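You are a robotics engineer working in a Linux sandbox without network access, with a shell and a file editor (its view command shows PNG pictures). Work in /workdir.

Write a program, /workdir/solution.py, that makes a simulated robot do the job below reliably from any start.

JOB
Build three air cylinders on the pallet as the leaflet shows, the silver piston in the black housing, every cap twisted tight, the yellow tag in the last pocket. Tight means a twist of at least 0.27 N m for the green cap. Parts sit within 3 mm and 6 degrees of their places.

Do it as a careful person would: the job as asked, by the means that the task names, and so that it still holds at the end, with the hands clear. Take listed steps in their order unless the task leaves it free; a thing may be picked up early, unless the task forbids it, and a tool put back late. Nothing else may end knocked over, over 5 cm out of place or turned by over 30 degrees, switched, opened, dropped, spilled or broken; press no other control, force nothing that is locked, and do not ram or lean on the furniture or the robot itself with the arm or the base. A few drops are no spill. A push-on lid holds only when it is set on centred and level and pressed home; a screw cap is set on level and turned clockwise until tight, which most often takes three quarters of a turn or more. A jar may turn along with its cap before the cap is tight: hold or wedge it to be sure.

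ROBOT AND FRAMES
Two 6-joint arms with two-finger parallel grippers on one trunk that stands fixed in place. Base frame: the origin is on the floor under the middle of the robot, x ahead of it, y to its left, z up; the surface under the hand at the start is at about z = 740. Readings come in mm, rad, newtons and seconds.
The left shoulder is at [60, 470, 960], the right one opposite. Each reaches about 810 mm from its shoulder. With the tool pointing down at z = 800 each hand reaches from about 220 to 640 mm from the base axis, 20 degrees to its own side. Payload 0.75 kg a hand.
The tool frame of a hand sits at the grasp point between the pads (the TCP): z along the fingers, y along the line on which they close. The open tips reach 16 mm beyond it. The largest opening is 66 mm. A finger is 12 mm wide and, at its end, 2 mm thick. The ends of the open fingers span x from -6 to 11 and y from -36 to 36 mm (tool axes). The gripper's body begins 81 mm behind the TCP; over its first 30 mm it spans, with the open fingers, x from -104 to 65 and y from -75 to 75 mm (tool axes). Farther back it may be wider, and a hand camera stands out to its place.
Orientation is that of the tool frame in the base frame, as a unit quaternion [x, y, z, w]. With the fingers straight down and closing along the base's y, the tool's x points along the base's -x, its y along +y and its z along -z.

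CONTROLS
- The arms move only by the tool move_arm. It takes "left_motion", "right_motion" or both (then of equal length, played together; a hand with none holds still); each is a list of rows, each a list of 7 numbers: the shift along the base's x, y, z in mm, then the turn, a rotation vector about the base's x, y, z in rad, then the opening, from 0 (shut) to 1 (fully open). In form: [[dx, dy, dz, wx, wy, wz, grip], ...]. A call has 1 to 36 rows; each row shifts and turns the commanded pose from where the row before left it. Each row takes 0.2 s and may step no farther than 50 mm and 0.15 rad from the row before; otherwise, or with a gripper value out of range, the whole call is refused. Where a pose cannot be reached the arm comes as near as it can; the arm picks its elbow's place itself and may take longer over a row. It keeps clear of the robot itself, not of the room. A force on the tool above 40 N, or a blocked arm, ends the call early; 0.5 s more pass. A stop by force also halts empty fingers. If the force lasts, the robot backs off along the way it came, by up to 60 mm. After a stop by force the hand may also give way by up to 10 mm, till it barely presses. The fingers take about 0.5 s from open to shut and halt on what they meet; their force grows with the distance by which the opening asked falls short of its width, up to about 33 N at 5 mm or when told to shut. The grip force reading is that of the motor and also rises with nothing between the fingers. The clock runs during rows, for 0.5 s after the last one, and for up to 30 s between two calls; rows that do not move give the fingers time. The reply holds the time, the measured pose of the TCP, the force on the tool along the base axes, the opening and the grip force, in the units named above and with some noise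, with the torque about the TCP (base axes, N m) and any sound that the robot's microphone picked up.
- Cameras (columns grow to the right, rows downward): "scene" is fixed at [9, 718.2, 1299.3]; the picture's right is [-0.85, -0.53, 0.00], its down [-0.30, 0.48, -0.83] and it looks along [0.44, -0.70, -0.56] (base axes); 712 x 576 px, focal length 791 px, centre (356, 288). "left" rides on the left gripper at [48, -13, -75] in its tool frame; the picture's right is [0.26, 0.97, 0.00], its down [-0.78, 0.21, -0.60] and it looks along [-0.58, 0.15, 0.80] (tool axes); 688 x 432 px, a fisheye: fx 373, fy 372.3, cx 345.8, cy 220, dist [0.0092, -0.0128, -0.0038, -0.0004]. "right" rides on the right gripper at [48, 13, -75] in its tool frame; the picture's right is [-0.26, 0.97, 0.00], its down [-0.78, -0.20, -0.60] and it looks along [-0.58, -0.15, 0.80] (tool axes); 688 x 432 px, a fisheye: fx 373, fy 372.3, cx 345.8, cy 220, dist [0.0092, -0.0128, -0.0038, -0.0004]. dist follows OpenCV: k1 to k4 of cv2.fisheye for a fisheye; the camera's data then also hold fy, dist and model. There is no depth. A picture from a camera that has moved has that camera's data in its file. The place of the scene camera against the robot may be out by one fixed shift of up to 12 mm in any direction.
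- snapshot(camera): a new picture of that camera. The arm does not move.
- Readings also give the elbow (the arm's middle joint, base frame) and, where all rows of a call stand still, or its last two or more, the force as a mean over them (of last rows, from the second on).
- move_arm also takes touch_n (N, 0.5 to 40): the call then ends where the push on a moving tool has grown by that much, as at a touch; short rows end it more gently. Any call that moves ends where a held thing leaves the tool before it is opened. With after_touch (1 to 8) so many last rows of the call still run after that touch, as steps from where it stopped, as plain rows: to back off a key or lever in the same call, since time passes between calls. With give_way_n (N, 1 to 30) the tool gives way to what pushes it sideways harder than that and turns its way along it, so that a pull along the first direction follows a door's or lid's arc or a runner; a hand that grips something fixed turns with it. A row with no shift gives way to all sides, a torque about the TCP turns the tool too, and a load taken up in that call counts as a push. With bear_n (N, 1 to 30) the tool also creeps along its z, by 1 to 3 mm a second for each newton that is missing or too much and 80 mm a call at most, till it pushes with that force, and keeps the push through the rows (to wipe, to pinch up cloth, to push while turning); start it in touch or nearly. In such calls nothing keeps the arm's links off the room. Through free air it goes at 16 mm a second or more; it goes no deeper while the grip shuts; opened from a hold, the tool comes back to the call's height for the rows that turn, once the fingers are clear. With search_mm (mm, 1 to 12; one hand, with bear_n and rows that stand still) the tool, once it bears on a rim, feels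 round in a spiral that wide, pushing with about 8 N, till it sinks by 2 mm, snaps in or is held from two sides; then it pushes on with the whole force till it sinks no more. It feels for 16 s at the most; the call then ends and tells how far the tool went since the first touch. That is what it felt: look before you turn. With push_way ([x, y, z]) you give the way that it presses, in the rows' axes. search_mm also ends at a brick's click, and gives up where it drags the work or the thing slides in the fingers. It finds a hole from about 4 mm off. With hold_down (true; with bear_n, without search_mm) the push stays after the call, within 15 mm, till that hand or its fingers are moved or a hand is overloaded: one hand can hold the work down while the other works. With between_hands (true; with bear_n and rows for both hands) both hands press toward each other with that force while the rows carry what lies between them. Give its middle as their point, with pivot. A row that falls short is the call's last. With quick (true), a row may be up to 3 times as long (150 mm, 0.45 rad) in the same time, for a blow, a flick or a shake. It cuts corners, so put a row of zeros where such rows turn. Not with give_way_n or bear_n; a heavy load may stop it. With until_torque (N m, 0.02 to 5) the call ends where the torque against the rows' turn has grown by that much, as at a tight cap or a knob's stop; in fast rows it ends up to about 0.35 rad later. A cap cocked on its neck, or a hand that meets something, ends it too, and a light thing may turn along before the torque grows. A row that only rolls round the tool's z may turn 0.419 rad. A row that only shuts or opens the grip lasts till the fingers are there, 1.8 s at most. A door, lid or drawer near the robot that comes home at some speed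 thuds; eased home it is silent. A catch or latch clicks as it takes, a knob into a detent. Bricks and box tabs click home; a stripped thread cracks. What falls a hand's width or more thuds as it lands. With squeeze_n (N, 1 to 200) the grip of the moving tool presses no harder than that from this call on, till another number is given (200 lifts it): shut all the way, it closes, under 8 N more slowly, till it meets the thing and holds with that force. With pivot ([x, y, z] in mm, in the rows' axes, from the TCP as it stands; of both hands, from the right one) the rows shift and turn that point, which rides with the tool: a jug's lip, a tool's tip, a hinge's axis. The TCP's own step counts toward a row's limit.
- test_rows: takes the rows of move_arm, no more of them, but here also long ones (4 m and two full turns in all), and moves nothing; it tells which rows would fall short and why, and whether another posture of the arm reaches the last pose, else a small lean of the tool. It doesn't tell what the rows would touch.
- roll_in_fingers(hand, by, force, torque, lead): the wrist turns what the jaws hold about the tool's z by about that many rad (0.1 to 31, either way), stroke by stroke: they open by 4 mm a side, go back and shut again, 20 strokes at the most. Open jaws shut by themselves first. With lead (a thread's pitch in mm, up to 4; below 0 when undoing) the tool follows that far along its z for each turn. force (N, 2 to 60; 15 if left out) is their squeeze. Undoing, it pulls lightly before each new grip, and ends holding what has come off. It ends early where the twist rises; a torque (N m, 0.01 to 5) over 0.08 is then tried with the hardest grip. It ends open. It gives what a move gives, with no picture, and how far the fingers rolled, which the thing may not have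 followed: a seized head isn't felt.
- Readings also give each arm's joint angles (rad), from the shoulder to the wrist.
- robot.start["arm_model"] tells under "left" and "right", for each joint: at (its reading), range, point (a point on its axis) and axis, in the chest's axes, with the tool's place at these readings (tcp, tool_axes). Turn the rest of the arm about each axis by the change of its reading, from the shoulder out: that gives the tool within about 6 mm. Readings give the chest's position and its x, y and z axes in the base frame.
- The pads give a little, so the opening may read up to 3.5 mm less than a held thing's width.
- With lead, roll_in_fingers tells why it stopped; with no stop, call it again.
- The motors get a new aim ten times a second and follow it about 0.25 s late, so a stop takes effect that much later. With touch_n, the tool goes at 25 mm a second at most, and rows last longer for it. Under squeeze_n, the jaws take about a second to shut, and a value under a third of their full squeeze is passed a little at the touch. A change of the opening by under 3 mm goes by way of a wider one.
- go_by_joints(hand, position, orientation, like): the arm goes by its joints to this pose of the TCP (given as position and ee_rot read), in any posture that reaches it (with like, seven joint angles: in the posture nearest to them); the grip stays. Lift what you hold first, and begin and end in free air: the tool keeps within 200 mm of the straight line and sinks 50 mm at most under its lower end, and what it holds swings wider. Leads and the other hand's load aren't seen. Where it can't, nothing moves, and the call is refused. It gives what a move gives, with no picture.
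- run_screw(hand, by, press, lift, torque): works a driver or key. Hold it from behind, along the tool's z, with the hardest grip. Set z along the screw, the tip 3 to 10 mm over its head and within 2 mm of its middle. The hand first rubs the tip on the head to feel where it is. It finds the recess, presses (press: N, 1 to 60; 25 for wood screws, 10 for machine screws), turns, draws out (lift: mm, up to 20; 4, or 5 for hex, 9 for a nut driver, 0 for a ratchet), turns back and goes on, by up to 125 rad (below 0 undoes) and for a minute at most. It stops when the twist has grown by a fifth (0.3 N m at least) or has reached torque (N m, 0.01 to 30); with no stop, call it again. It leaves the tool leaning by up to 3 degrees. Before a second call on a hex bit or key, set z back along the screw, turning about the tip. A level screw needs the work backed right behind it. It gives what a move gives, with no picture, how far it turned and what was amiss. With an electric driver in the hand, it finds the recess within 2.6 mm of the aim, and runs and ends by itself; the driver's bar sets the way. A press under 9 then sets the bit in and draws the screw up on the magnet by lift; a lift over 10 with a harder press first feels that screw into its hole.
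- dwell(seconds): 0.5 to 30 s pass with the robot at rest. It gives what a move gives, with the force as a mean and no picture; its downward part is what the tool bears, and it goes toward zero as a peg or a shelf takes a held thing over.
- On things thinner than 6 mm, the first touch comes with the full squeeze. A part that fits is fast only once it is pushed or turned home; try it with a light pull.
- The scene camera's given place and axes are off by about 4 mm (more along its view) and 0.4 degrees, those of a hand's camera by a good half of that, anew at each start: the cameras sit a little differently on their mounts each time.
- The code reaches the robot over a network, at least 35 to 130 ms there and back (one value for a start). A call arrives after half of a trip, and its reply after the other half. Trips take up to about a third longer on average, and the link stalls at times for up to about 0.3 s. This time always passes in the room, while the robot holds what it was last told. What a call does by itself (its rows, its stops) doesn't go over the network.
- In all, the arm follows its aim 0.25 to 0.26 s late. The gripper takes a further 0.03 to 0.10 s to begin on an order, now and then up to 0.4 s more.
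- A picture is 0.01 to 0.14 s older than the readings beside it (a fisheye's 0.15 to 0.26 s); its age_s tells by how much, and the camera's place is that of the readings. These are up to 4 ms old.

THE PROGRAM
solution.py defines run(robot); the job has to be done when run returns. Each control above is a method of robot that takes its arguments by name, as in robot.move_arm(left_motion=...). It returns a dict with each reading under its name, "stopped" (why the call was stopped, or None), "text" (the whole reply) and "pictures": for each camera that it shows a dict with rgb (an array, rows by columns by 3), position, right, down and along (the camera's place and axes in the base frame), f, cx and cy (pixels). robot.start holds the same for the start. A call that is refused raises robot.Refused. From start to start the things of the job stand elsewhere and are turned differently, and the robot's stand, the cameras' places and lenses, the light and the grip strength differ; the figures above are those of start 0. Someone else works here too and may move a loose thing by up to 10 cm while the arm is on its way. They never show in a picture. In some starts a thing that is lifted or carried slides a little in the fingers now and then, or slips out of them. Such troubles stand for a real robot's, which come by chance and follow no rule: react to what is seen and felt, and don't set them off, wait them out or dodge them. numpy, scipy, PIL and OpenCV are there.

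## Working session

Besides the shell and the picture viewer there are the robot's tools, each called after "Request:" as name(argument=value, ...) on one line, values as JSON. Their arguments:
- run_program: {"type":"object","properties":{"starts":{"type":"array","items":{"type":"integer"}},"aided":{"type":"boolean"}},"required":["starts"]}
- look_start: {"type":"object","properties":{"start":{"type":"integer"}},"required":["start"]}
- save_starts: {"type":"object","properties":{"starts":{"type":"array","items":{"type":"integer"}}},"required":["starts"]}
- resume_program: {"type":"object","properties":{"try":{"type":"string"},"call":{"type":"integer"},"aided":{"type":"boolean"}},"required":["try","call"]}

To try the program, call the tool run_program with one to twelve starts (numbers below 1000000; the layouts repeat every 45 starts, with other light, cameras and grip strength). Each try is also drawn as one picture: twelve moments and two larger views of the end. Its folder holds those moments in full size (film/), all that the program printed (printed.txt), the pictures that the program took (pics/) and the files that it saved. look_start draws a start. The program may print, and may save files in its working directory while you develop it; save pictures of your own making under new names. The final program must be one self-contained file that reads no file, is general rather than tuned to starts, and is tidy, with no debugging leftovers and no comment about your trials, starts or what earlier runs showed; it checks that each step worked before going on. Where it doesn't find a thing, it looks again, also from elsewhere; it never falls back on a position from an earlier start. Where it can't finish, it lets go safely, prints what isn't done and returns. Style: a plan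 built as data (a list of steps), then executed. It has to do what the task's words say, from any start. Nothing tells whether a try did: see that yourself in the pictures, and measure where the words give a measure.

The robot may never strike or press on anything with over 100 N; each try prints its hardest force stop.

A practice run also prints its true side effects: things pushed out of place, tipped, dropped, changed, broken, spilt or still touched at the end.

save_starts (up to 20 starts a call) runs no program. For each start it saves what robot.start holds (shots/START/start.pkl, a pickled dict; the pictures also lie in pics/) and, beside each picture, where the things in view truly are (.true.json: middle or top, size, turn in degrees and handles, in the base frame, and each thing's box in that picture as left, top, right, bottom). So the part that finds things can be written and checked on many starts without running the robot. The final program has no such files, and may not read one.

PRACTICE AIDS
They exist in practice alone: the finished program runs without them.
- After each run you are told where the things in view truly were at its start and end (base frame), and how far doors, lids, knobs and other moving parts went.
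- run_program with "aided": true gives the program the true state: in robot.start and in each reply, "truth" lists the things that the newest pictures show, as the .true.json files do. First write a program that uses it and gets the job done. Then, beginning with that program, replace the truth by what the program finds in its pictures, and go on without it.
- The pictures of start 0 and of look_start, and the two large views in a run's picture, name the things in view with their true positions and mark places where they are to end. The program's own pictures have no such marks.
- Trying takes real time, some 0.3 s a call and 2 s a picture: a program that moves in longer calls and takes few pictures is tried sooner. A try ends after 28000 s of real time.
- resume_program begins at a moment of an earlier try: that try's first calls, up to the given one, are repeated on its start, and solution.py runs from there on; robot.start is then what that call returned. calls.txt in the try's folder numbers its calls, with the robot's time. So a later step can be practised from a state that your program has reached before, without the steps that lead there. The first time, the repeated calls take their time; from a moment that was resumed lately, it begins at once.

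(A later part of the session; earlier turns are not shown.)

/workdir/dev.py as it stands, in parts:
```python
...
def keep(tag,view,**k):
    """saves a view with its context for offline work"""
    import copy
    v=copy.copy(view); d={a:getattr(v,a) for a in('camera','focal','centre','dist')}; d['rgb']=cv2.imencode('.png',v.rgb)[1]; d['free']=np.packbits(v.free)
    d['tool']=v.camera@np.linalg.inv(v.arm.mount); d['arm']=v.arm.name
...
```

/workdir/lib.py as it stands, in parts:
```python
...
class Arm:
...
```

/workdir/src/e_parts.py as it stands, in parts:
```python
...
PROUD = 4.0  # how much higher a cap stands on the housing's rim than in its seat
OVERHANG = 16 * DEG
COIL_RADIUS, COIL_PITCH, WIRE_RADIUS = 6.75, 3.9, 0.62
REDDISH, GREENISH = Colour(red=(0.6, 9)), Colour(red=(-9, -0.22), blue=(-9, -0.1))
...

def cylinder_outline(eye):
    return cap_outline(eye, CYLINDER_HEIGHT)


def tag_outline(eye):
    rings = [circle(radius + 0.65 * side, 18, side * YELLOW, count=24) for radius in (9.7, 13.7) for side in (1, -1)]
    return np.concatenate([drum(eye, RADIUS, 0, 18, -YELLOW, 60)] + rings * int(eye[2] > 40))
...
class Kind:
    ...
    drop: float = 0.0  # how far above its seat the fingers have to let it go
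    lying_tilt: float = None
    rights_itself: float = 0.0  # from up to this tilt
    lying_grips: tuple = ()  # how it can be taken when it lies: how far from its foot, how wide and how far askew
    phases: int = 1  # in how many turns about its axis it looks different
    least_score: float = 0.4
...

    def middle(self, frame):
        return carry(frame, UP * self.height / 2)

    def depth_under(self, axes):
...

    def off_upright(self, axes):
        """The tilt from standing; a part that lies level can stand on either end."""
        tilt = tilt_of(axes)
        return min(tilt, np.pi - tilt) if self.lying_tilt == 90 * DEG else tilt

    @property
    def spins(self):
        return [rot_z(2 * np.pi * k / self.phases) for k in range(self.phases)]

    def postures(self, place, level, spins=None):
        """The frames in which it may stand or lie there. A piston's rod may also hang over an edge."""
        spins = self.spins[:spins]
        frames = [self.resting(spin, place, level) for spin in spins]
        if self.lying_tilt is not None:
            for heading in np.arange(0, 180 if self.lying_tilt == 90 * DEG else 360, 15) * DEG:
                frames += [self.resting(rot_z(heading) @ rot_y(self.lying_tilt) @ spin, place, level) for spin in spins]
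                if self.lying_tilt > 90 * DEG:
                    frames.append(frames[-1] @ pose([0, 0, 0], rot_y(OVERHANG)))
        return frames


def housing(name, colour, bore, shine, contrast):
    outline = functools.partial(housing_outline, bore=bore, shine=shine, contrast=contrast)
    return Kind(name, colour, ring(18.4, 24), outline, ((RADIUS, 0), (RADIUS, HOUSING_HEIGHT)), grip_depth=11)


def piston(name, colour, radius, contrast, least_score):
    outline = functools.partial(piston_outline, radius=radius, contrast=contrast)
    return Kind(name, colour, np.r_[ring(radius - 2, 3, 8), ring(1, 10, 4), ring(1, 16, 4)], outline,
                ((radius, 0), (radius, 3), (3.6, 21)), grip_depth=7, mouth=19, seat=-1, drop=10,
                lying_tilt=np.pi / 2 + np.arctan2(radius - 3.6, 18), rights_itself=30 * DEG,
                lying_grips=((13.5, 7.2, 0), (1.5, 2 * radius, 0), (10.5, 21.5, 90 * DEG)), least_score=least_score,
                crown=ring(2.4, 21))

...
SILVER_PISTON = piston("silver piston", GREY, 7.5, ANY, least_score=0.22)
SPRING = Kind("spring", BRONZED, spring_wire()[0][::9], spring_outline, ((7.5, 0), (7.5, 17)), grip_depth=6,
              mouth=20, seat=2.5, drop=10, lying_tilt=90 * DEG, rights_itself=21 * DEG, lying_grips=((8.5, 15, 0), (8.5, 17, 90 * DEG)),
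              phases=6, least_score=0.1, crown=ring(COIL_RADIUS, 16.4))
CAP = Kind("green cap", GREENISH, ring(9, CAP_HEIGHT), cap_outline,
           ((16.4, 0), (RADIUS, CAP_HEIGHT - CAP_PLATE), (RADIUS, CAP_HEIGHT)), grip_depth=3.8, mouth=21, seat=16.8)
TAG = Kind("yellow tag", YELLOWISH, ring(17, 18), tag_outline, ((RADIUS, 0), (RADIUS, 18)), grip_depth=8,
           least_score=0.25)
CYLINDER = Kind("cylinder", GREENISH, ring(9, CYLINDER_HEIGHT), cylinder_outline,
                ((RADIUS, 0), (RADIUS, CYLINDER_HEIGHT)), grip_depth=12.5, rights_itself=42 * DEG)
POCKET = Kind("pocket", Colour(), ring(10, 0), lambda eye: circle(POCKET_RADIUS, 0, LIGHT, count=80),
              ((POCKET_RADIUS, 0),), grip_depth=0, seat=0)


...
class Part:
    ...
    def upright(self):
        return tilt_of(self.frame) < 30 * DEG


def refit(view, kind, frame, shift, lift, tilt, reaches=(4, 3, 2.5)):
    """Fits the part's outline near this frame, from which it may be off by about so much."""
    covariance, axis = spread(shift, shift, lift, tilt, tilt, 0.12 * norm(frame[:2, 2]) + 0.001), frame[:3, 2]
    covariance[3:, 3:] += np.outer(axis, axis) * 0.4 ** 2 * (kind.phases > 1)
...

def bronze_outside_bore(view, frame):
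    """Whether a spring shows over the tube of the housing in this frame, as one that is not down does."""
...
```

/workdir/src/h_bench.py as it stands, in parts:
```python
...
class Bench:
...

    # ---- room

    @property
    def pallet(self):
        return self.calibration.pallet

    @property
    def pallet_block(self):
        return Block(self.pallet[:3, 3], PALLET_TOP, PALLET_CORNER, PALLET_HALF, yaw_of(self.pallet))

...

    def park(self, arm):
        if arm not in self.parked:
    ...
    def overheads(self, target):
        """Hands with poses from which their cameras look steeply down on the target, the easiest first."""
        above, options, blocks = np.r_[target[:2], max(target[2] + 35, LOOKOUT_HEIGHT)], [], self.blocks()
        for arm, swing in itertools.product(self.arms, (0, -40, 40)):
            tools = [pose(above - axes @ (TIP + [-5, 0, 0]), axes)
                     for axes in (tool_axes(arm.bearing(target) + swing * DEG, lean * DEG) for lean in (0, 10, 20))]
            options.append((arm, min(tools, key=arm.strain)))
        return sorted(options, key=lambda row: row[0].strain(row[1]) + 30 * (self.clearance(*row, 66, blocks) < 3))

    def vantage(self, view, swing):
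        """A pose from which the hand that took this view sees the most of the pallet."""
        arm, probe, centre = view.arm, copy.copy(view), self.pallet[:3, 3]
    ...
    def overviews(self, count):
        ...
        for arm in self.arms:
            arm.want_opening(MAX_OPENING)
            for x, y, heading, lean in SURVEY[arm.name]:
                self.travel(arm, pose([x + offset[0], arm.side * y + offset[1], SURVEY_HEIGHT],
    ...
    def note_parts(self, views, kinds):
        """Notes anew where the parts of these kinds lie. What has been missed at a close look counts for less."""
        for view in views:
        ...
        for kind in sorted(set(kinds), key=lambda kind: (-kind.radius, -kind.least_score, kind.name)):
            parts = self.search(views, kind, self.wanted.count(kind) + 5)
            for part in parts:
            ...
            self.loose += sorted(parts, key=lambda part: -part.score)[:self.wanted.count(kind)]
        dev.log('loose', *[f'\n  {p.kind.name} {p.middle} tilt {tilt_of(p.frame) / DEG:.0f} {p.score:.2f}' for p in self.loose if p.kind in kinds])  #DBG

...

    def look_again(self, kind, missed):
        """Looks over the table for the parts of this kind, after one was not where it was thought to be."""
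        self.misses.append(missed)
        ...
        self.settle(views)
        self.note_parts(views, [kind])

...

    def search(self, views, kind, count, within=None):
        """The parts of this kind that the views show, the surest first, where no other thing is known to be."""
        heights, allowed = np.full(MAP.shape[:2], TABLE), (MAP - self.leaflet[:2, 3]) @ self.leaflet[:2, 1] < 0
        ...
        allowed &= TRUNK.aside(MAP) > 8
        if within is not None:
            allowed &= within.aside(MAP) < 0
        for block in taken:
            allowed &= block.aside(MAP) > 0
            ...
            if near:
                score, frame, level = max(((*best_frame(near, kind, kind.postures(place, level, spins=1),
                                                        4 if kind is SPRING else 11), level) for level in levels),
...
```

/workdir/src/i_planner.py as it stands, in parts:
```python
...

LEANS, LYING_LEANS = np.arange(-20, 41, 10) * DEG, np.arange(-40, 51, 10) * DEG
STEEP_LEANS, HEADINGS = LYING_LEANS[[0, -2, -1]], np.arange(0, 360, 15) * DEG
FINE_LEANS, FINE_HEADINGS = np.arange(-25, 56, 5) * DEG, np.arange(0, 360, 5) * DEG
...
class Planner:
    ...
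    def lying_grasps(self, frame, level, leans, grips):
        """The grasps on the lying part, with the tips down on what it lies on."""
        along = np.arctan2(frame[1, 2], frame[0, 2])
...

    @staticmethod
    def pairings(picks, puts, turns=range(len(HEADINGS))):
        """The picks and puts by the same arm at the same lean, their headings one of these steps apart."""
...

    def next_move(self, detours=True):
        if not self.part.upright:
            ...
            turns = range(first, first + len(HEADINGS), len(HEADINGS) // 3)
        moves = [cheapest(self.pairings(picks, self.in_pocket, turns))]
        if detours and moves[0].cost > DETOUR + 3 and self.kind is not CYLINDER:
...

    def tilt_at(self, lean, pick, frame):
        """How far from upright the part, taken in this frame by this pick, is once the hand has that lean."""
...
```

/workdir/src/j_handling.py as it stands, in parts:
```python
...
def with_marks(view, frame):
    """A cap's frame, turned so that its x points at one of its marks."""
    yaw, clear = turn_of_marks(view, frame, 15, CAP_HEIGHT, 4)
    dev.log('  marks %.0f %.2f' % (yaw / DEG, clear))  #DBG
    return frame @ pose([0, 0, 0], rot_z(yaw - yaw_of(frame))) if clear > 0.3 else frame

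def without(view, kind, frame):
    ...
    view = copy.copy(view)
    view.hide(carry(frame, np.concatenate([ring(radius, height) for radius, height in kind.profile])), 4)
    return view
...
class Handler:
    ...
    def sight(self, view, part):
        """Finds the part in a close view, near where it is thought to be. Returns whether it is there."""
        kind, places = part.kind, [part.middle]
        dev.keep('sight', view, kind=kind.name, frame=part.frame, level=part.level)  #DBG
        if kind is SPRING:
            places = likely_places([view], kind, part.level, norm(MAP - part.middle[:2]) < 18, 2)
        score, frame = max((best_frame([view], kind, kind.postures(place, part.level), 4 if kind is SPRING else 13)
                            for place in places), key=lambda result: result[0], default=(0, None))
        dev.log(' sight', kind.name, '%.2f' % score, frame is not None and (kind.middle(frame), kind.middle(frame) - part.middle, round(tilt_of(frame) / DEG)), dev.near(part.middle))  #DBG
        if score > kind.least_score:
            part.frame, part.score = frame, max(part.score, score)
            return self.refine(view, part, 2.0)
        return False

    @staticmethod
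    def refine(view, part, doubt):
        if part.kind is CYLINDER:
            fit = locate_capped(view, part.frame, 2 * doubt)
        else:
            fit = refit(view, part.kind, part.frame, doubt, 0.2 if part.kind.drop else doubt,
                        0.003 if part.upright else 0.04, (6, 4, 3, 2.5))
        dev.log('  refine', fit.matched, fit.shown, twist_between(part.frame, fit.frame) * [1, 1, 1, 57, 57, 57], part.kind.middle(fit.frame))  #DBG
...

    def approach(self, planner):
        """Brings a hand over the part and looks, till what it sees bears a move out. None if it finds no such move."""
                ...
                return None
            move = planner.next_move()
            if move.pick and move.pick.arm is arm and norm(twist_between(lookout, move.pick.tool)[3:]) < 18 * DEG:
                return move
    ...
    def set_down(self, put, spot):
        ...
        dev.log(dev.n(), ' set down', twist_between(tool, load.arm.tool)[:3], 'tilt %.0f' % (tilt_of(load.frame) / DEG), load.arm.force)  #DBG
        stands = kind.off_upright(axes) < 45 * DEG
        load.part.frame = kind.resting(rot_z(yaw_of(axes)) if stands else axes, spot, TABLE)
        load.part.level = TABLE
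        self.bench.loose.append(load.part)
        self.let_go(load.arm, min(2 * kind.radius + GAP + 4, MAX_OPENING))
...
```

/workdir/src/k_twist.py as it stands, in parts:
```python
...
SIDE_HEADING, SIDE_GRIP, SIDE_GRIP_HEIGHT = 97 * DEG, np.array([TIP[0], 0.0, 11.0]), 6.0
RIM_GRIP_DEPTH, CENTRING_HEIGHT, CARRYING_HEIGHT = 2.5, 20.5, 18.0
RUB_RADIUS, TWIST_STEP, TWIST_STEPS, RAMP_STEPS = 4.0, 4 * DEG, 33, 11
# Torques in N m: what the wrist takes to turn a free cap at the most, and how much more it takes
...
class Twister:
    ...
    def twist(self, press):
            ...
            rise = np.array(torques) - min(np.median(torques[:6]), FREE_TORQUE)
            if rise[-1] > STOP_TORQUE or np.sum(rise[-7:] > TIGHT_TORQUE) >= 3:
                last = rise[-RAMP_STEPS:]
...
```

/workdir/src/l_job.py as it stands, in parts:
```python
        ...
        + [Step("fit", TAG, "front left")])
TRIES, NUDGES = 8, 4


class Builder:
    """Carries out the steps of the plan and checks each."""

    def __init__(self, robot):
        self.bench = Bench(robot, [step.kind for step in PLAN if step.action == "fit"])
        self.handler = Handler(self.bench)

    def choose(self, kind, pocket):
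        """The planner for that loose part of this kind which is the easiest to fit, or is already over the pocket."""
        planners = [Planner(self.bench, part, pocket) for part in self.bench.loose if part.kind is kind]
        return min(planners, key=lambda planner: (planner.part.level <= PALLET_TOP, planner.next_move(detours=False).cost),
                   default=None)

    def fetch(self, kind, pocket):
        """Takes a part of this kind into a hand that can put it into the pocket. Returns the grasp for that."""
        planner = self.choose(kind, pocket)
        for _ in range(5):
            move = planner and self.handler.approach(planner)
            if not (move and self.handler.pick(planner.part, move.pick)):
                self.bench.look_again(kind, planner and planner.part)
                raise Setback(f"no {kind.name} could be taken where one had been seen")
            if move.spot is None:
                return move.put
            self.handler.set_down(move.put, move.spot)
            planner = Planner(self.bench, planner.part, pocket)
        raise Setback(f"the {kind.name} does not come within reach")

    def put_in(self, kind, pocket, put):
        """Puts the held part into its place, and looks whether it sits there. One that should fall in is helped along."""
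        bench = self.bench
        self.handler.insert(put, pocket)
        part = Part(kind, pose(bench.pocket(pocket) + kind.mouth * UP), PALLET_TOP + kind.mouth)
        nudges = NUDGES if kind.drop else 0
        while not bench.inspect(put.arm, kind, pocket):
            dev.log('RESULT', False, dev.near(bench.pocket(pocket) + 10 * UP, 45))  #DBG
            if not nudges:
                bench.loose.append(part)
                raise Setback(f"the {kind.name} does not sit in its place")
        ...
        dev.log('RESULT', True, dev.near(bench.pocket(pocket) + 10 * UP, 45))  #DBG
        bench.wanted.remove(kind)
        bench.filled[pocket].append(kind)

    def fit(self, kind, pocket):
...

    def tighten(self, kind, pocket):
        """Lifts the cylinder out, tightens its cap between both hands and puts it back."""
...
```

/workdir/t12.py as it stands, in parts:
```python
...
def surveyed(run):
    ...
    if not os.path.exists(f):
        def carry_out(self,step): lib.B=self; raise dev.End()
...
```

```bash
cd /workdir && cat > e.py <<'E'
from sub import *
# ---- parts
f='e_parts.py'
sub(f,'''def cylinder_outline(eye):
    return cap_outline(eye, CYLINDER_HEIGHT)
''','''def cylinder_outline(eye):
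    """The cap's silhouette, or that of the whole if it is seen from the side."""
    if eye[2] > HOUSING_HEIGHT + 0.4 * norm(eye[:2]):
        return cap_outline(eye, CYLINDER_HEIGHT)
    return drum(eye, RADIUS, 0, CYLINDER_HEIGHT, ANY, 60)
''')
sub(f,'''OVERHANG = 16 * DEG
''','''ON_SIDE, UPTURNED, OVERHANG = 90 * DEG, 180 * DEG, 16 * DEG
CLEAR_MARKS = 0.3
''')
sub(f,'''    lying_tilt: float = None
    rights_itself: float = 0.0  # from up to this tilt
    lying_grips: tuple = ()  # how it can be taken when it lies: how far from its foot, how wide and how far askew
''','''    tilts: tuple = (0.0,)  # at which it may be found,
    fallen: tuple = ()  # and further ones after a fall
    reversible: bool = False  # it may stand on either end
    rights_itself: float = 30 * DEG  # from up to this tilt
    lying_grips: tuple = ()  # how it is taken unless it stands: how far from its foot, how wide and how far askew
''')
between(f,'''    def off_upright(self, axes):''','''def housing(name''','''    def off_upright(self, axes):
        return min(tilt_of(axes), np.pi - tilt_of(axes)) if self.reversible else tilt_of(axes)

    def settled(self, frame, level):
        """The frame in which the part comes to rest when it is let go in this one and tips over its lowest point."""
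        if self.reversible and tilt_of(frame) > ON_SIDE:
            frame = frame @ pose(UP * self.height, rot_y(np.pi))
        tips = min((tilt - tilt_of(frame) for tilt in self.tilts + self.fallen), key=abs)
        tipping = turn(tips * unit(np.cross(UP, frame[:3, 2])))
        pivot = min(carry(frame, self.rims), key=lambda point: point[2])
        return self.resting(tipping @ frame[:3, :3], pivot + tipping @ (self.middle(frame) - pivot), level)

    @property
    def spins(self):
        return [rot_z(2 * np.pi * k / self.phases) for k in range(self.phases)]

    def postures(self, place, level, tilts, spins=None):
        """The frames in which it may rest there at these tilts. A piston's rod may also hang over an edge."""
        frames, headings = [], np.arange(0, 180 if self.reversible else 360, 15) * DEG
        for tilt, spin in itertools.product(tilts, self.spins[:spins]):
            for heading in headings if 0 < tilt < UPTURNED else [0]:
                frames.append(self.resting(rot_z(heading) @ rot_y(tilt) @ spin, place, level))
                if ON_SIDE < tilt < UPTURNED:
                    frames.append(frames[-1] @ pose([0, 0, 0], rot_y(OVERHANG)))
        return frames


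''')
sub(f,'''    def middle(self, frame):
        return carry(frame, UP * self.height / 2)
''','''    @property
    def rims(self):
        return np.concatenate([ring(radius, height) for radius, height in self.profile])

    def middle(self, frame):
        return carry(frame, UP * self.height / 2)
''')
sub(f,'''((RADIUS, 0), (RADIUS, HOUSING_HEIGHT)), grip_depth=11)''','''((RADIUS, 0), (RADIUS, HOUSING_HEIGHT)), grip_depth=11,
                fallen=(ON_SIDE, UPTURNED), lying_grips=((14, 2 * RADIUS, 0),))''')
sub(f,'''                lying_tilt=np.pi / 2 + np.arctan2(radius - 3.6, 18), rights_itself=30 * DEG,
                lying_grips=((13.5, 7.2, 0), (1.5, 2 * radius, 0), (10.5, 21.5, 90 * DEG)), least_score=least_score,
                crown=ring(2.4, 21))''','''                tilts=(0, ON_SIDE + np.arctan2(radius - 3.6, 18)), least_score=least_score, crown=ring(2.4, 21),
                lying_grips=((13.5, 7.2, 0), (1.5, 2 * radius, 0), (10.5, 21.5, 90 * DEG)))''')
between(f,'''SPRING = Kind(''','''POCKET = Kind''','''SPRING = Kind("spring", BRONZED, spring_wire()[0][::9], spring_outline, ((7.5, 0), (7.5, 17)), grip_depth=6,
              mouth=20, seat=2.5, drop=10, tilts=(0, ON_SIDE), reversible=True, rights_itself=21 * DEG,
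              lying_grips=((8.5, 15, 0), (8.5, 17, 90 * DEG)), phases=6, least_score=0.1, crown=ring(COIL_RADIUS, 16.4))
CAP = Kind("green cap", GREENISH, ring(9, CAP_HEIGHT), cap_outline,
           ((16.4, 0), (RADIUS, CAP_HEIGHT - CAP_PLATE), (RADIUS, CAP_HEIGHT)), grip_depth=3.8, mouth=21, seat=16.8,
           fallen=(UPTURNED,), rights_itself=82 * DEG, lying_grips=((6.5, 2 * RADIUS, 0),))
TAG = Kind("yellow tag", YELLOWISH, ring(17, 18), tag_outline, ((RADIUS, 0), (RADIUS, 18)), grip_depth=8,
           fallen=(ON_SIDE,), lying_grips=((12, 2 * RADIUS, 0),), least_score=0.25)
CYLINDER = Kind("cylinder", GREENISH, np.r_[ring(9, CYLINDER_HEIGHT, 8), ring(17, CYLINDER_HEIGHT - 1.5)],
                cylinder_outline, ((RADIUS, 0), (RADIUS, CYLINDER_HEIGHT)), grip_depth=19,
                fallen=(ON_SIDE,), rights_itself=42 * DEG, lying_grips=((15, 2 * RADIUS, 0),))
''')
sub(f,'''        return tilt_of(self.frame) < 30 * DEG
''','''        return tilt_of(self.frame) < 30 * DEG

    @property
    def believed(self):
        return self.score > self.kind.least_score
''')
sub(f,'''def bronze_outside_bore(''','''def cap_marks(view, frame):
    return turn_of_marks(view, frame, 15, CAP_HEIGHT, 4)


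def bronze_outside_bore(''')
# ---- bench
f='h_bench.py'
between(f,'''        """Hands with poses from which their cameras look steeply''','''    def vantage''','''        """Hands with poses from which their cameras look steeply down on the target, the easiest first."""
        above, options, blocks = np.r_[target[:2], max(target[2] + 35, LOOKOUT_HEIGHT)], [], self.blocks()
        for arm, swing in itertools.product(self.arms, (0, -40, 40, -80, 80)):
            tools = [pose(above - axes @ (TIP + [-5, 0, 0]), axes)
                     for axes in (tool_axes(arm.bearing(target) + swing * DEG, lean * DEG) for lean in (0, 10, 20, 30))]
            options += [(arm, tool) for tool in sorted(tools, key=arm.strain)
                        if arm.strain(tool) < 25 and self.clearance(arm, tool, 66, blocks) > 2][:1]
        return sorted(options, key=lambda row: row[0].strain(row[1]))

''')
between(f,'''            parts = self.search(views, kind, self.wanted.count(kind) + 5)''','''        dev.log('loose',''','''            parts, count = [], self.wanted.count(kind)
            for tilts in (kind.tilts, kind.fallen):
                if tilts and sum(part.believed for part in parts) < count:
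                    parts += self.search(views, kind, tilts, count + 5)
            parts.sort(key=lambda part: -part.score)
            self.loose += [part for k, part in enumerate(parts)
                           if all(norm(part.middle - other.middle) > 1.7 * kind.radius for other in parts[:k])][:count]
''')
sub(f,'''    def look_again(self, kind, missed):
        """Looks over the table for the parts of this kind, after one was not where it was thought to be."""''','''    def look_again(self, kinds, missed=None):
        """Looks over the table for the parts of these kinds, after one has fallen or was not at its place."""''')
sub(f,'''self.note_parts(views, [kind])''','''self.note_parts(views, kinds)''')
sub(f,'''    def search(self, views, kind, count, within=None):
        """The parts of this kind that the views show, the surest first, where no other thing is known to be."""''','''    def search(self, views, kind, tilts, count):
        """The parts of this kind that the views show at these tilts, where no other thing is known to be.

        What has been missed at a close look counts for less.
        """''')
sub(f,'''"""Notes anew where the parts of these kinds lie. What has been missed at a close look counts for less."""''','''"""Notes anew where the parts of these kinds lie."""''')
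sub(f,'''        if within is not None:
            allowed &= within.aside(MAP) < 0
''','')
between(f,'''                score, frame, level = max(((*best_frame(near''',None,'''                part = max((Part(kind, frame, level, score) for level in levels for score, frame in [best_frame(
                    near, kind, kind.postures(place, level, tilts, spins=1), 4 if kind is SPRING else 11)]),
                    key=lambda part: part.score)
                if part.believed and all(block.aside(part.middle) > 0 for block in taken):
                    part.score *= 0.6 ** sum(miss.kind is kind and norm(miss.middle - part.middle) < 12
                                             for miss in self.misses if miss)
                    found.append(part)
        return found
''')
# ---- planner
f='i_planner.py'
sub(f,'''np.arange(-40, 51, 10) * DEG
STEEP_LEANS, HEADINGS = LYING_LEANS[[0, -2, -1]], ''','''np.arange(-50, 61, 10) * DEG
STEEP_LEANS, HEADINGS = LYING_LEANS[abs(LYING_LEANS) > 35 * DEG], ''')
between(f,'''        """The grasps on the lying part''','''    @staticmethod
    def pairings''','''        """The grasps on the part as it lies or stands upside down, with the tips on what it rests on or well round it."""
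        along, upturned = np.arctan2(frame[1, 2], frame[0, 2]), tilt_of(frame) > UPTURNED - 30 * DEG
        top = frame[2, 3] + self.kind.depth_under(-frame[:3, :3])
        for (height, width, askew), heading, lean in itertools.product(
                grips, HEADINGS if upturned else (along, along + np.pi), leans):
            axes = tool_axes(heading + askew, lean)
            tool = pose(carry(frame, UP * height) - axes @ (pinch_point(lean) if upturned else TIP), axes)
            if not upturned:
                tool = shifted(tool, axes[:, 2] * min((lowest_tip(tool) - level - 0.5) / np.cos(lean), 9))
            for arm in self.bench.arms:
                yield Grasp(self.bench, self.blocks, arm, tool, width, top - lowest_tip(tool))

''')
sub(f,'''    def next_move(self, detours=True):''','''    def next_move(self, direct=True, detours=True):''')
sub(f,'''        moves = [cheapest(self.pairings(picks, self.in_pocket, turns))]''','''        moves = [cheapest(self.pairings(picks, self.in_pocket, turns) if direct else [])]''')
between(f,'''    def tilt_at(self''',None,'''    def short_of_righted(self, lean, pick, frame):
        """How far the part, taken in this frame by this pick, is from its next posture on the way to standing once
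        the hand has that lean. Up to 1 it will tip over into that posture."""
        kind = self.kind
        goal = max(tilt for tilt in kind.tilts + kind.fallen if tilt < kind.off_upright(frame) - 25 * DEG)
        return abs(kind.off_upright(tool_axes(0, lean) @ pick.tool[:3, :3].T @ frame[:3, :3]) - goal) / kind.rights_itself

    def steep_pick(self, frame):
        """The easiest grasp from which the hand can right the part if it lies like this on the table."""
        return cheapest(grasp for grasp in self.lying_grasps(frame, TABLE, STEEP_LEANS, self.kind.lying_grips[:1])
                        if min(self.short_of_righted(lean, grasp, frame) for lean in STEEP_LEANS) < 1)

    def move_lying(self):
        """Rights the part or, where there is no room to take it steeply enough, lays it down elsewhere."""
        kind = self.kind
        picks = possible(self.from_present_posture(
            self.lying_grasps(self.part.frame, self.part.level, LYING_LEANS, kind.lying_grips)))
        moves = []
        for lean in LYING_LEANS:
            shorts = [(pick, self.short_of_righted(lean, pick, self.part.frame)) for pick in picks if pick.width == kind.width]
            for pick, short in [(pick, short) for pick, short in shorts if short < 1][:6]:
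                moves += [move for move, _ in self.set_downs(pick, lean, 4 * short ** 2)]
        for pick in picks[:3]:
            if cheapest(moves).cost > pick.cost + 3 * DETOUR + 8:
                by_its_ends = abs(pick.tool[:3, 1] @ self.part.frame[:3, 2]) > 0.7
                for move, frame in self.set_downs(pick, 0 if by_its_ends else pick.lean, DETOUR + 9, None):
                    if move.put.cost < np.inf:
                        moves.append(replace(move, extra=move.extra + self.steep_pick(kind.settled(frame, TABLE)).cost))
        return cheapest(moves)
''')
# ---- handling
f='j_handling.py'
sub(f,'''turn_of_marks(view, frame, 15, CAP_HEIGHT, 4)''','''cap_marks(view, frame)''')
sub(f,'''if clear > 0.3 else''','''if clear > CLEAR_MARKS else''')
sub(f,'''np.concatenate([ring(radius, height) for radius, height in kind.profile])''','''kind.rims''')
between(f,'''        """Finds the part in a close view''','''    @staticmethod
    def refine''','''        """Finds the part in a close view, near where it is thought to be. Returns whether it is there.

        A cap that shows no marks is upside down.
        """
        kind, places, reach = part.kind, [part.middle], 13
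        dev.keep('sight', view, kind=kind.name, frame=part.frame, level=part.level)  #DBG
        if kind is SPRING:
            places, reach = likely_places([view], kind, part.level, norm(MAP - part.middle[:2]) < 18, 2), 4
        for tilts in (kind.tilts, kind.fallen if kind is CAP or not part.upright else ()):
            score, frame = max((best_frame([view], kind, kind.postures(place, part.level, tilts), reach)
                                for place in places if tilts), key=lambda result: result[0], default=(0, None))
            dev.log(' sight', kind.name, '%.2f' % score, frame is not None and (kind.middle(frame), kind.middle(frame) - part.middle, round(tilt_of(frame) / DEG)), dev.near(part.middle))  #DBG
            if score > kind.least_score:
                part.frame, part.score = frame, max(part.score, score)
                if self.refine(view, part, 2.0) and not (kind is CAP and part.upright
                                                         and cap_marks(view, part.frame)[1] < CLEAR_MARKS):
                    return True
        return False

''')
sub(f,'''        if part.kind is CYLINDER:
            fit = locate_capped''','''        if part.kind is CYLINDER and part.upright:
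            fit = locate_capped''')
between(f,'''    def approach(self, planner):''','''            arm.want_opening(MAX_OPENING)
            self.bench.travel(arm, lookout)''','''    def approach(self, planner, direct):
        """Brings a hand over the part and looks, till what it sees bears a move out. None if it finds no such move."""
        move, part = planner.next_move(direct), planner.part
        overheads = self.bench.overheads(part.middle)
        for _ in range(4):
            if move.pick:
                arm, lookout = move.pick.arm, backed_off(move.pick.tool)
                dev.log(dev.n(), 'plan', part.kind.name, '%.1f' % move.cost, move.pick.arm.name, np.array(heading_and_lean(move.pick.tool) + heading_and_lean(move.put.tool)) / DEG, move.spot)  #DBG
            elif overheads:
                arm, lookout = overheads.pop(0)
                dev.log(dev.n(), 'no plan', part.kind.name)  #DBG
            else:
                break
''')
sub(f,'''            move = planner.next_move()
            if move.pick and''','''            move = planner.next_move(direct)
            if move.pick and''')
sub(f,'''        stands = kind.off_upright(axes) < 45 * DEG
        load.part.frame = kind.resting(rot_z(yaw_of(axes)) if stands else axes, spot, TABLE)
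        load.part.level = TABLE
''','''        load.part.frame, load.part.level = kind.settled(tool @ load.held, TABLE), TABLE
''')
# ---- twist
f='k_twist.py'
sub(f,'2.5, 20.5, 18.0','2.5, 20.5, 12.0')
sub(f,'4 * DEG, 33, 11','4 * DEG, 33, 14')
sub(f,'np.sum(rise[-7:] > TIGHT_TORQUE) >= 3','np.sum(rise[-10:-3] > TIGHT_TORQUE) >= 3')
E
python e.py && grep -n "lying_tilt\|postures(\|look_again\|next_move(" src/*.py
```

```text
src/e_parts.py:145:    def postures(self, place, level, tilts, spins=None):
src/h_bench.py:282:    def look_again(self, kinds, missed=None):
src/h_bench.py:319:                    near, kind, kind.postures(place, level, tilts, spins=1), 4 if kind is SPRING else 11)]),
src/i_planner.py:151:    def next_move(self, direct=True, detours=True):
src/j_handling.py:82:            score, frame = max((best_frame([view], kind, kind.postures(place, part.level, tilts), reach)
src/j_handling.py:105:        move, part = planner.next_move(direct), planner.part
src/j_handling.py:121:            move = planner.next_move(direct)
src/l_job.py:34:        return min(planners, key=lambda planner: (planner.part.level <= PALLET_TOP, planner.next_move(detours=False).cost),
src/l_job.py:43:                self.bench.look_again(kind, planner and planner.part)
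src/l_job.py:94:            bench.look_again(load.part.kind, None)
```

```bash
cd /workdir && cat > e.py <<'E'
from sub import *
f='l_job.py'
sub('a_geometry.py','import copy\n','import collections\nimport copy\n')
between(f,'''TRIES, NUDGES = 8, 4''','''    def put_in''','''TRIES, NUDGES = 8, 4


def repair(pocket):
    """The steps that put a cylinder together again after it has fallen apart."""
    shell, *inner = CYLINDERS[pocket]
    return ([Step("clear", kind, pocket) for kind in (CAP, *inner)] + [Step("fit", shell, pocket)]
            + [Step("refit", kind, pocket) for kind in inner] + [Step("fit", CAP, pocket)])


class Builder:
    """Carries out the steps of the plan and checks each."""

    def __init__(self, robot):
        self.bench = Bench(robot, [step.kind for step in PLAN if step.action == "fit"])
        self.handler = Handler(self.bench)
        self.left = list(PLAN)

    def choose(self, kind, pocket):
        """The planner for that loose part of this kind which is the easiest to fit, or is already over the pocket."""
        planners = [Planner(self.bench, part, pocket) for part in self.bench.loose if part.kind is kind]
        return min(planners, default=None,
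                   key=lambda planner: (planner.part.level <= PALLET_TOP, planner.next_move(detours=False).cost))

    def take(self, kind, planner, direct=True):
        """Takes up the planner's part and returns the move to go on with. Where that fails, looks over the table."""
        move = planner and self.handler.approach(planner, direct)
        if not (move and self.handler.pick(planner.part, move.pick)):
            self.bench.look_again([kind], planner and planner.part)
            raise Setback(f"no {kind.name} could be taken where one had been seen")
        return move

    def fetch(self, kind, pocket):
        """Takes a part of this kind into a hand that can put it into the pocket. Returns the grasp for that."""
        planner = self.choose(kind, pocket)
        for _ in range(5):
            move = self.take(kind, planner)
            if move.spot is None:
                return move.put
            self.handler.set_down(move.put, move.spot)
            planner = Planner(self.bench, planner.part, pocket)
        raise Setback(f"the {kind.name} does not come within reach")

''')
sub(f,'''        bench.wanted.remove(kind)
        bench.filled[pocket].append(kind)
''','''        bench.note_fitted(kind, pocket)
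''')
between(f,'''    def tighten(self, kind, pocket):''',None,'''    def refit(self, kind, pocket):
        """Fits the part unless it has stayed in its housing."""
        if self.bench.inspect(self.bench.working, kind, pocket):
            self.bench.note_fitted(kind, pocket)
        else:
            self.fit(kind, pocket)

    def clear(self, kind, pocket):
        """Moves a part of this kind that has fallen on the pallet to the table."""
        for part in [part for part in self.bench.loose if part.kind is kind and part.level > PEG_TOP and part.believed]:
            move = self.take(kind, Planner(self.bench, part, pocket), direct=False)
            self.handler.set_down(move.put, move.spot)

    def tighten(self, kind, pocket):
        """Lifts the cylinder out, tightens its cap between both hands and puts it back."""
        bench = self.bench
        if bench.filled[pocket]:
            bench.note_lifted(pocket)
        elif pocket not in bench.tight and not any(part.kind is kind and part.believed for part in bench.loose):
            self.left[:0] = repair(pocket)
            bench.note_apart([*CYLINDERS[pocket], CAP])
            raise Setback("it has fallen apart")
        put = self.fetch(kind, pocket)
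        if pocket not in bench.tight:
            Twister(self.handler, pocket, CYLINDERS[pocket][0]).tighten()
        self.put_in(kind, pocket, put)

    def recover(self, pocket):
        """Sets down what is still held, or looks where it has fallen."""
        bench, load = self.bench, self.handler.load
        if load and load.is_held:
            move = Planner(bench, load.part, pocket).way_out(load)
            if move.put is None:
                raise Setback(f"there is no room to set the {load.part.kind.name} down")
            self.handler.set_down(move.put, move.spot)
        elif load:
            self.handler.load = None
            bench.travel(load.arm, load.arm.raised(load.arm.tool, TRAVEL_HEIGHT))
            bench.look_again([load.part.kind])

    def work(self):
        """Carries out the steps that are left, till one has failed too often."""
        setbacks = collections.Counter()
        while self.left and setbacks[self.left[0]] < TRIES:
            step = self.left[0]
            dev.log('=====', step, dev.clock())  #DBG
            try:
                getattr(self, step.action)(step.kind, step.pocket)
                self.left.pop(0)
            except Setback as reason:
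                print(f"{step}: {reason}")
                dev.log(dev.n(), 'SETBACK', reason)  #DBG
                setbacks[step] += 1
                persist(lambda attempt: self.recover(step.pocket), 4)


def run(robot):
    robot = dev.start(robot)  #DBG
    builder = Builder(robot)
    dev.prepare(builder)  #DBG
    try:
        persist(builder.bench.survey, 3)
        builder.work()
        for arm in builder.bench.arms:
            builder.bench.park(arm)
    except (Setback, robot.Refused) as reason:
        print(reason)
    for step in builder.left:
        print("not done:", step)
    dev.log('GAVE UP' if builder.left else 'done', dev.clock())  #DBG
''')
f='h_bench.py'
sub(f,'''    # ---- room
''','''    # ---- what is where

    def note_fitted(self, kind, pocket):
        self.wanted.remove(kind)
        self.filled[pocket].append(kind)
        self.loose = [part for part in self.loose if part.kind in self.wanted]

    def note_lifted(self, pocket):
        """From now on, what is in the pocket counts as one loose cylinder."""
        self.filled[pocket], self.ledges[pocket] = [], (0.0, 0.0)
        self.wanted.append(CYLINDER)
        self.loose.append(Part(CYLINDER, pose(self.pocket(pocket) + CYLINDER.seat * UP), PALLET_TOP + CYLINDER.seat))

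    def note_apart(self, kinds):
        """Looks for these parts in place of the loose cylinder."""
        self.wanted = [kind for kind in self.wanted if kind is not CYLINDER] + kinds
        self.loose = [part for part in self.loose if part.kind in self.wanted]
        self.look_again(kinds)

    # ---- room
''')
sub(f,'''    def park(self, arm):''','''    @property
    def working(self):
        return min(self.arms, key=lambda arm: arm in self.parked)

    def park(self, arm):''')
E
python e.py; cat >> dev.py <<'E'
def prepare(builder): pass
E
sed -i 's/def carry_out(self,step): lib.B=self; raise dev.End()/def work(self): lib.B=self; raise dev.End()/; s/Builder.carry_out=carry_out/Builder.work=work/' t12.py
./build.sh; cat > t17.py <<'E'
from t12 import *
from t7 import why,hl
import time
def show(m): return 'none' if not m.pick else '%.1f = %.1f+%.1f+%.1f %s %s>%s %s'%(m.cost,m.pick.cost,m.put.cost,m.extra,m.pick.arm.name,hl(m.pick.tool),hl(m.put.tool),m.spot)
def chain(b,p,pocket,direct=True):
    for i in range(5):
        t0=time.time(); m=Planner(b,p,pocket).next_move(direct); print('   ',p.kind.name,'tilt %.0f'%(tilt_of(p.frame)/DEG),p.middle.round(),show(m),'%.1fs'%(time.time()-t0))
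        if m.spot is None: break
        p.frame=p.kind.settled(m.put.tool@inverse(m.pick.tool)@p.frame,TABLE); p.level=TABLE; direct=True
if __name__=='__main__':
    b=surveyed('038_start34')
    b.loose=[q for q in b.loose if 'housing' not in q.kind.name and not('piston' in q.kind.name and q.upright)]
    for k,ks in CYLINDERS.items(): b.filled[k]=list(ks[:1])
    p=[p for p in b.loose if p.kind is BLACK_PISTON][0]
    chain(b,p,'front right')
    b.loose=[q for q in b.loose if q.kind in(CAP,TAG)]; b.filled['front right']=[]; b.ledges={p:(1,0.3) for p in POCKETS}
    for kind in (CAP,SILVER_HOUSING,CYLINDER,TAG):
        for tilt in kind.fallen:
            for place,level in ((b.pocket('front right')+[-8,30,0],775),(np.array([300,-20,0]),740),(b.pocket('back right')+[-5,55,0],775)):
                print(kind.name,level)
                p=Part(kind,kind.resting(rot_z(np.random.uniform(0,6.3))@rot_y(tilt),place,level),level); b.loose.append(p); chain(b,p,'front right'); b.loose.remove(p)
E
python t17.py
```

```text
    black piston tilt 124 [ 537. -227.  744.] 18.3 = 3.0+6.6+8.6 right -90/-40>90/60 [ 528. -222.  740.] 1.1s
    black piston tilt 0 [ 528. -227.  750.] 0.0 = 0.0+0.0+0.0 right 0/0>135/0 None 0.1s
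green cap 775
    green cap tilt 180 [391.  -1. 779.] 31.5 = 14.8+6.9+9.8 right 165/-40>90/60 [ 528. -222.  740.] 3.2s
    green cap tilt 0 [ 528. -238.  744.] 0.0 = 0.0+0.0+0.0 right 0/0>-45/0 None 0.1s
green cap 740
    green cap tilt 180 [300. -20. 744.] 23.1 = 0.0+0.0+23.0 right 0/0>60/0 [ 528. -222.  740.] 16.5s
    green cap tilt 180 [ 528. -222.  744.] 19.8 = 3.0+6.9+9.8 right -90/-40>90/60 [ 528. -222.  740.] 2.2s
    green cap tilt 0 [ 528. -238.  744.] 0.0 = 0.0+0.0+0.0 right 0/0>165/0 None 0.1s
green cap 775
    green cap tilt 180 [463.  16. 779.] 31.5 = 14.8+6.9+9.8 right -90/-40>90/60 [ 528. -222.  740.] 3.1s
    green cap tilt 0 [ 528. -238.  744.] 0.0 = 0.0+0.0+0.0 right 0/0>165/0 None 0.1s
silver housing 775
    silver housing tilt 90 [391.  -1. 795.] 11.5 = 3.0+2.0+6.4 right -179/-40>120/40 [285. -51. 740.] 1.6s
    silver housing tilt 0 [286. -53. 752.] 0.0 = 0.0+0.0+0.0 right 0/0>120/0 None 0.1s
silver housing 740
    silver housing tilt 90 [300. -20. 760.] 11.8 = 2.2+3.2+6.4 left 24/-30>-120/50 [285. -51. 740.] 1.0s
    silver housing tilt 0 [286. -49. 752.] 0.0 = 0.0+0.0+0.0 right 0/0>120/0 None 0.1s
silver housing 775
    silver housing tilt 90 [463.  16. 795.] 11.5 = 3.0+2.0+6.4 left 84/-40>-120/40 [285. -51. 740.] 1.1s
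    silver housing tilt 0 [286. -49. 752.] 0.0 = 0.0+0.0+0.0 right 0/0>120/0 None 0.1s
silver housing 775
    silver housing tilt 180 [391.  -1. 788.] 12.0 = 3.0+1.1+7.8 right 120/40>-60/-30 [303.   3. 740.] 3.0s
    silver housing tilt 90 [307.  -3. 760.] 13.3 = 2.3+3.2+7.8 right 120/-20>90/50 [ 528. -222.  740.] 1.1s
    silver housing tilt 0 [ 528. -227.  752.] 0.0 = 0.0+0.0+0.0 right 0/0>120/0 None 0.1s
silver housing 740
    silver housing tilt 180 [300. -20. 752.] 11.8 = 4.3+1.1+6.4 left -105/50>30/-30 [303.   3. 740.] 3.7s
    silver housing tilt 90 [306.   5. 760.] 12.0 = 3.0+1.1+7.8 left 30/40>30/-30 [303.   3. 740.] 1.3s
    silver housing tilt 0 [308.   6. 752.] 0.0 = 0.0+0.0+0.0 right 0/0>120/0 None 0.1s
silver housing 775
    silver housing tilt 180 [463.  16. 788.] 11.8 = 4.2+1.1+6.4 right 90/50>-60/-30 [303.   3. 740.] 2.2s
    silver housing tilt 90 [305.  -0. 760.] 13.6 = 2.7+3.2+7.8 right 120/-20>90/50 [ 528. -222.  740.] 1.0s
    silver housing tilt 0 [ 528. -227.  752.] 0.0 = 0.0+0.0+0.0 right 0/0>120/0 None 0.1s
cylinder 775
    cylinder tilt 90 [391.  -1. 795.] 12.9 = 3.5+2.0+7.3 right 141/30>-60/-40 [285. -51. 740.] 2.1s
    cylinder tilt 0 [288. -56. 754.] 0.5 = 0.0+0.4+0.0 right 0/0>0/0 None 0.1s
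cylinder 740
    cylinder tilt 90 [300. -20. 760.] 11.5 = 2.1+2.0+7.3 left 53/-30>0/40 [303.   3. 740.] 2.2s
    cylinder tilt 0 [297.   3. 754.] 0.5 = 0.0+0.4+0.0 right 0/0>0/0 None 0.2s
cylinder 775
    cylinder tilt 90 [463.  16. 795.] 66.4 = 51.6+4.7+10.0 left -3/10>-120/60 [285. -51. 740.] 1.5s
    cylinder tilt 0 [292. -39. 754.] 0.5 = 0.0+0.4+0.0 right 0/0>0/0 None 0.1s
yellow tag 775
    yellow tag tilt 90 [391.  -1. 795.] 14.8 = 3.5+3.2+8.1 right -139/-20>90/50 [ 528. -222.  740.] 2.3s
    yellow tag tilt 0 [ 528. -226.  749.] 0.3 = 0.0+0.3+0.0 right 0/0>105/0 None 0.1s
yellow tag 740
    yellow tag tilt 90 [300. -20. 760.] 12.5 = 1.2+3.2+8.1 right 8/-20>90/50 [ 528. -222.  740.] 1.9s
    yellow tag tilt 0 [ 528. -226.  749.] 0.3 = 0.0+0.3+0.0 right 0/0>105/0 None 0.1s
yellow tag 775
    yellow tag tilt 90 [463.  16. 795.] 12.1 = 2.1+3.2+6.7 right -98/-30>90/50 [ 528. -222.  740.] 2.2s
    yellow tag tilt 0 [ 528. -224.  749.] 0.3 = 0.0+0.3+0.0 right 0/0>105/0 None 0.1s
```

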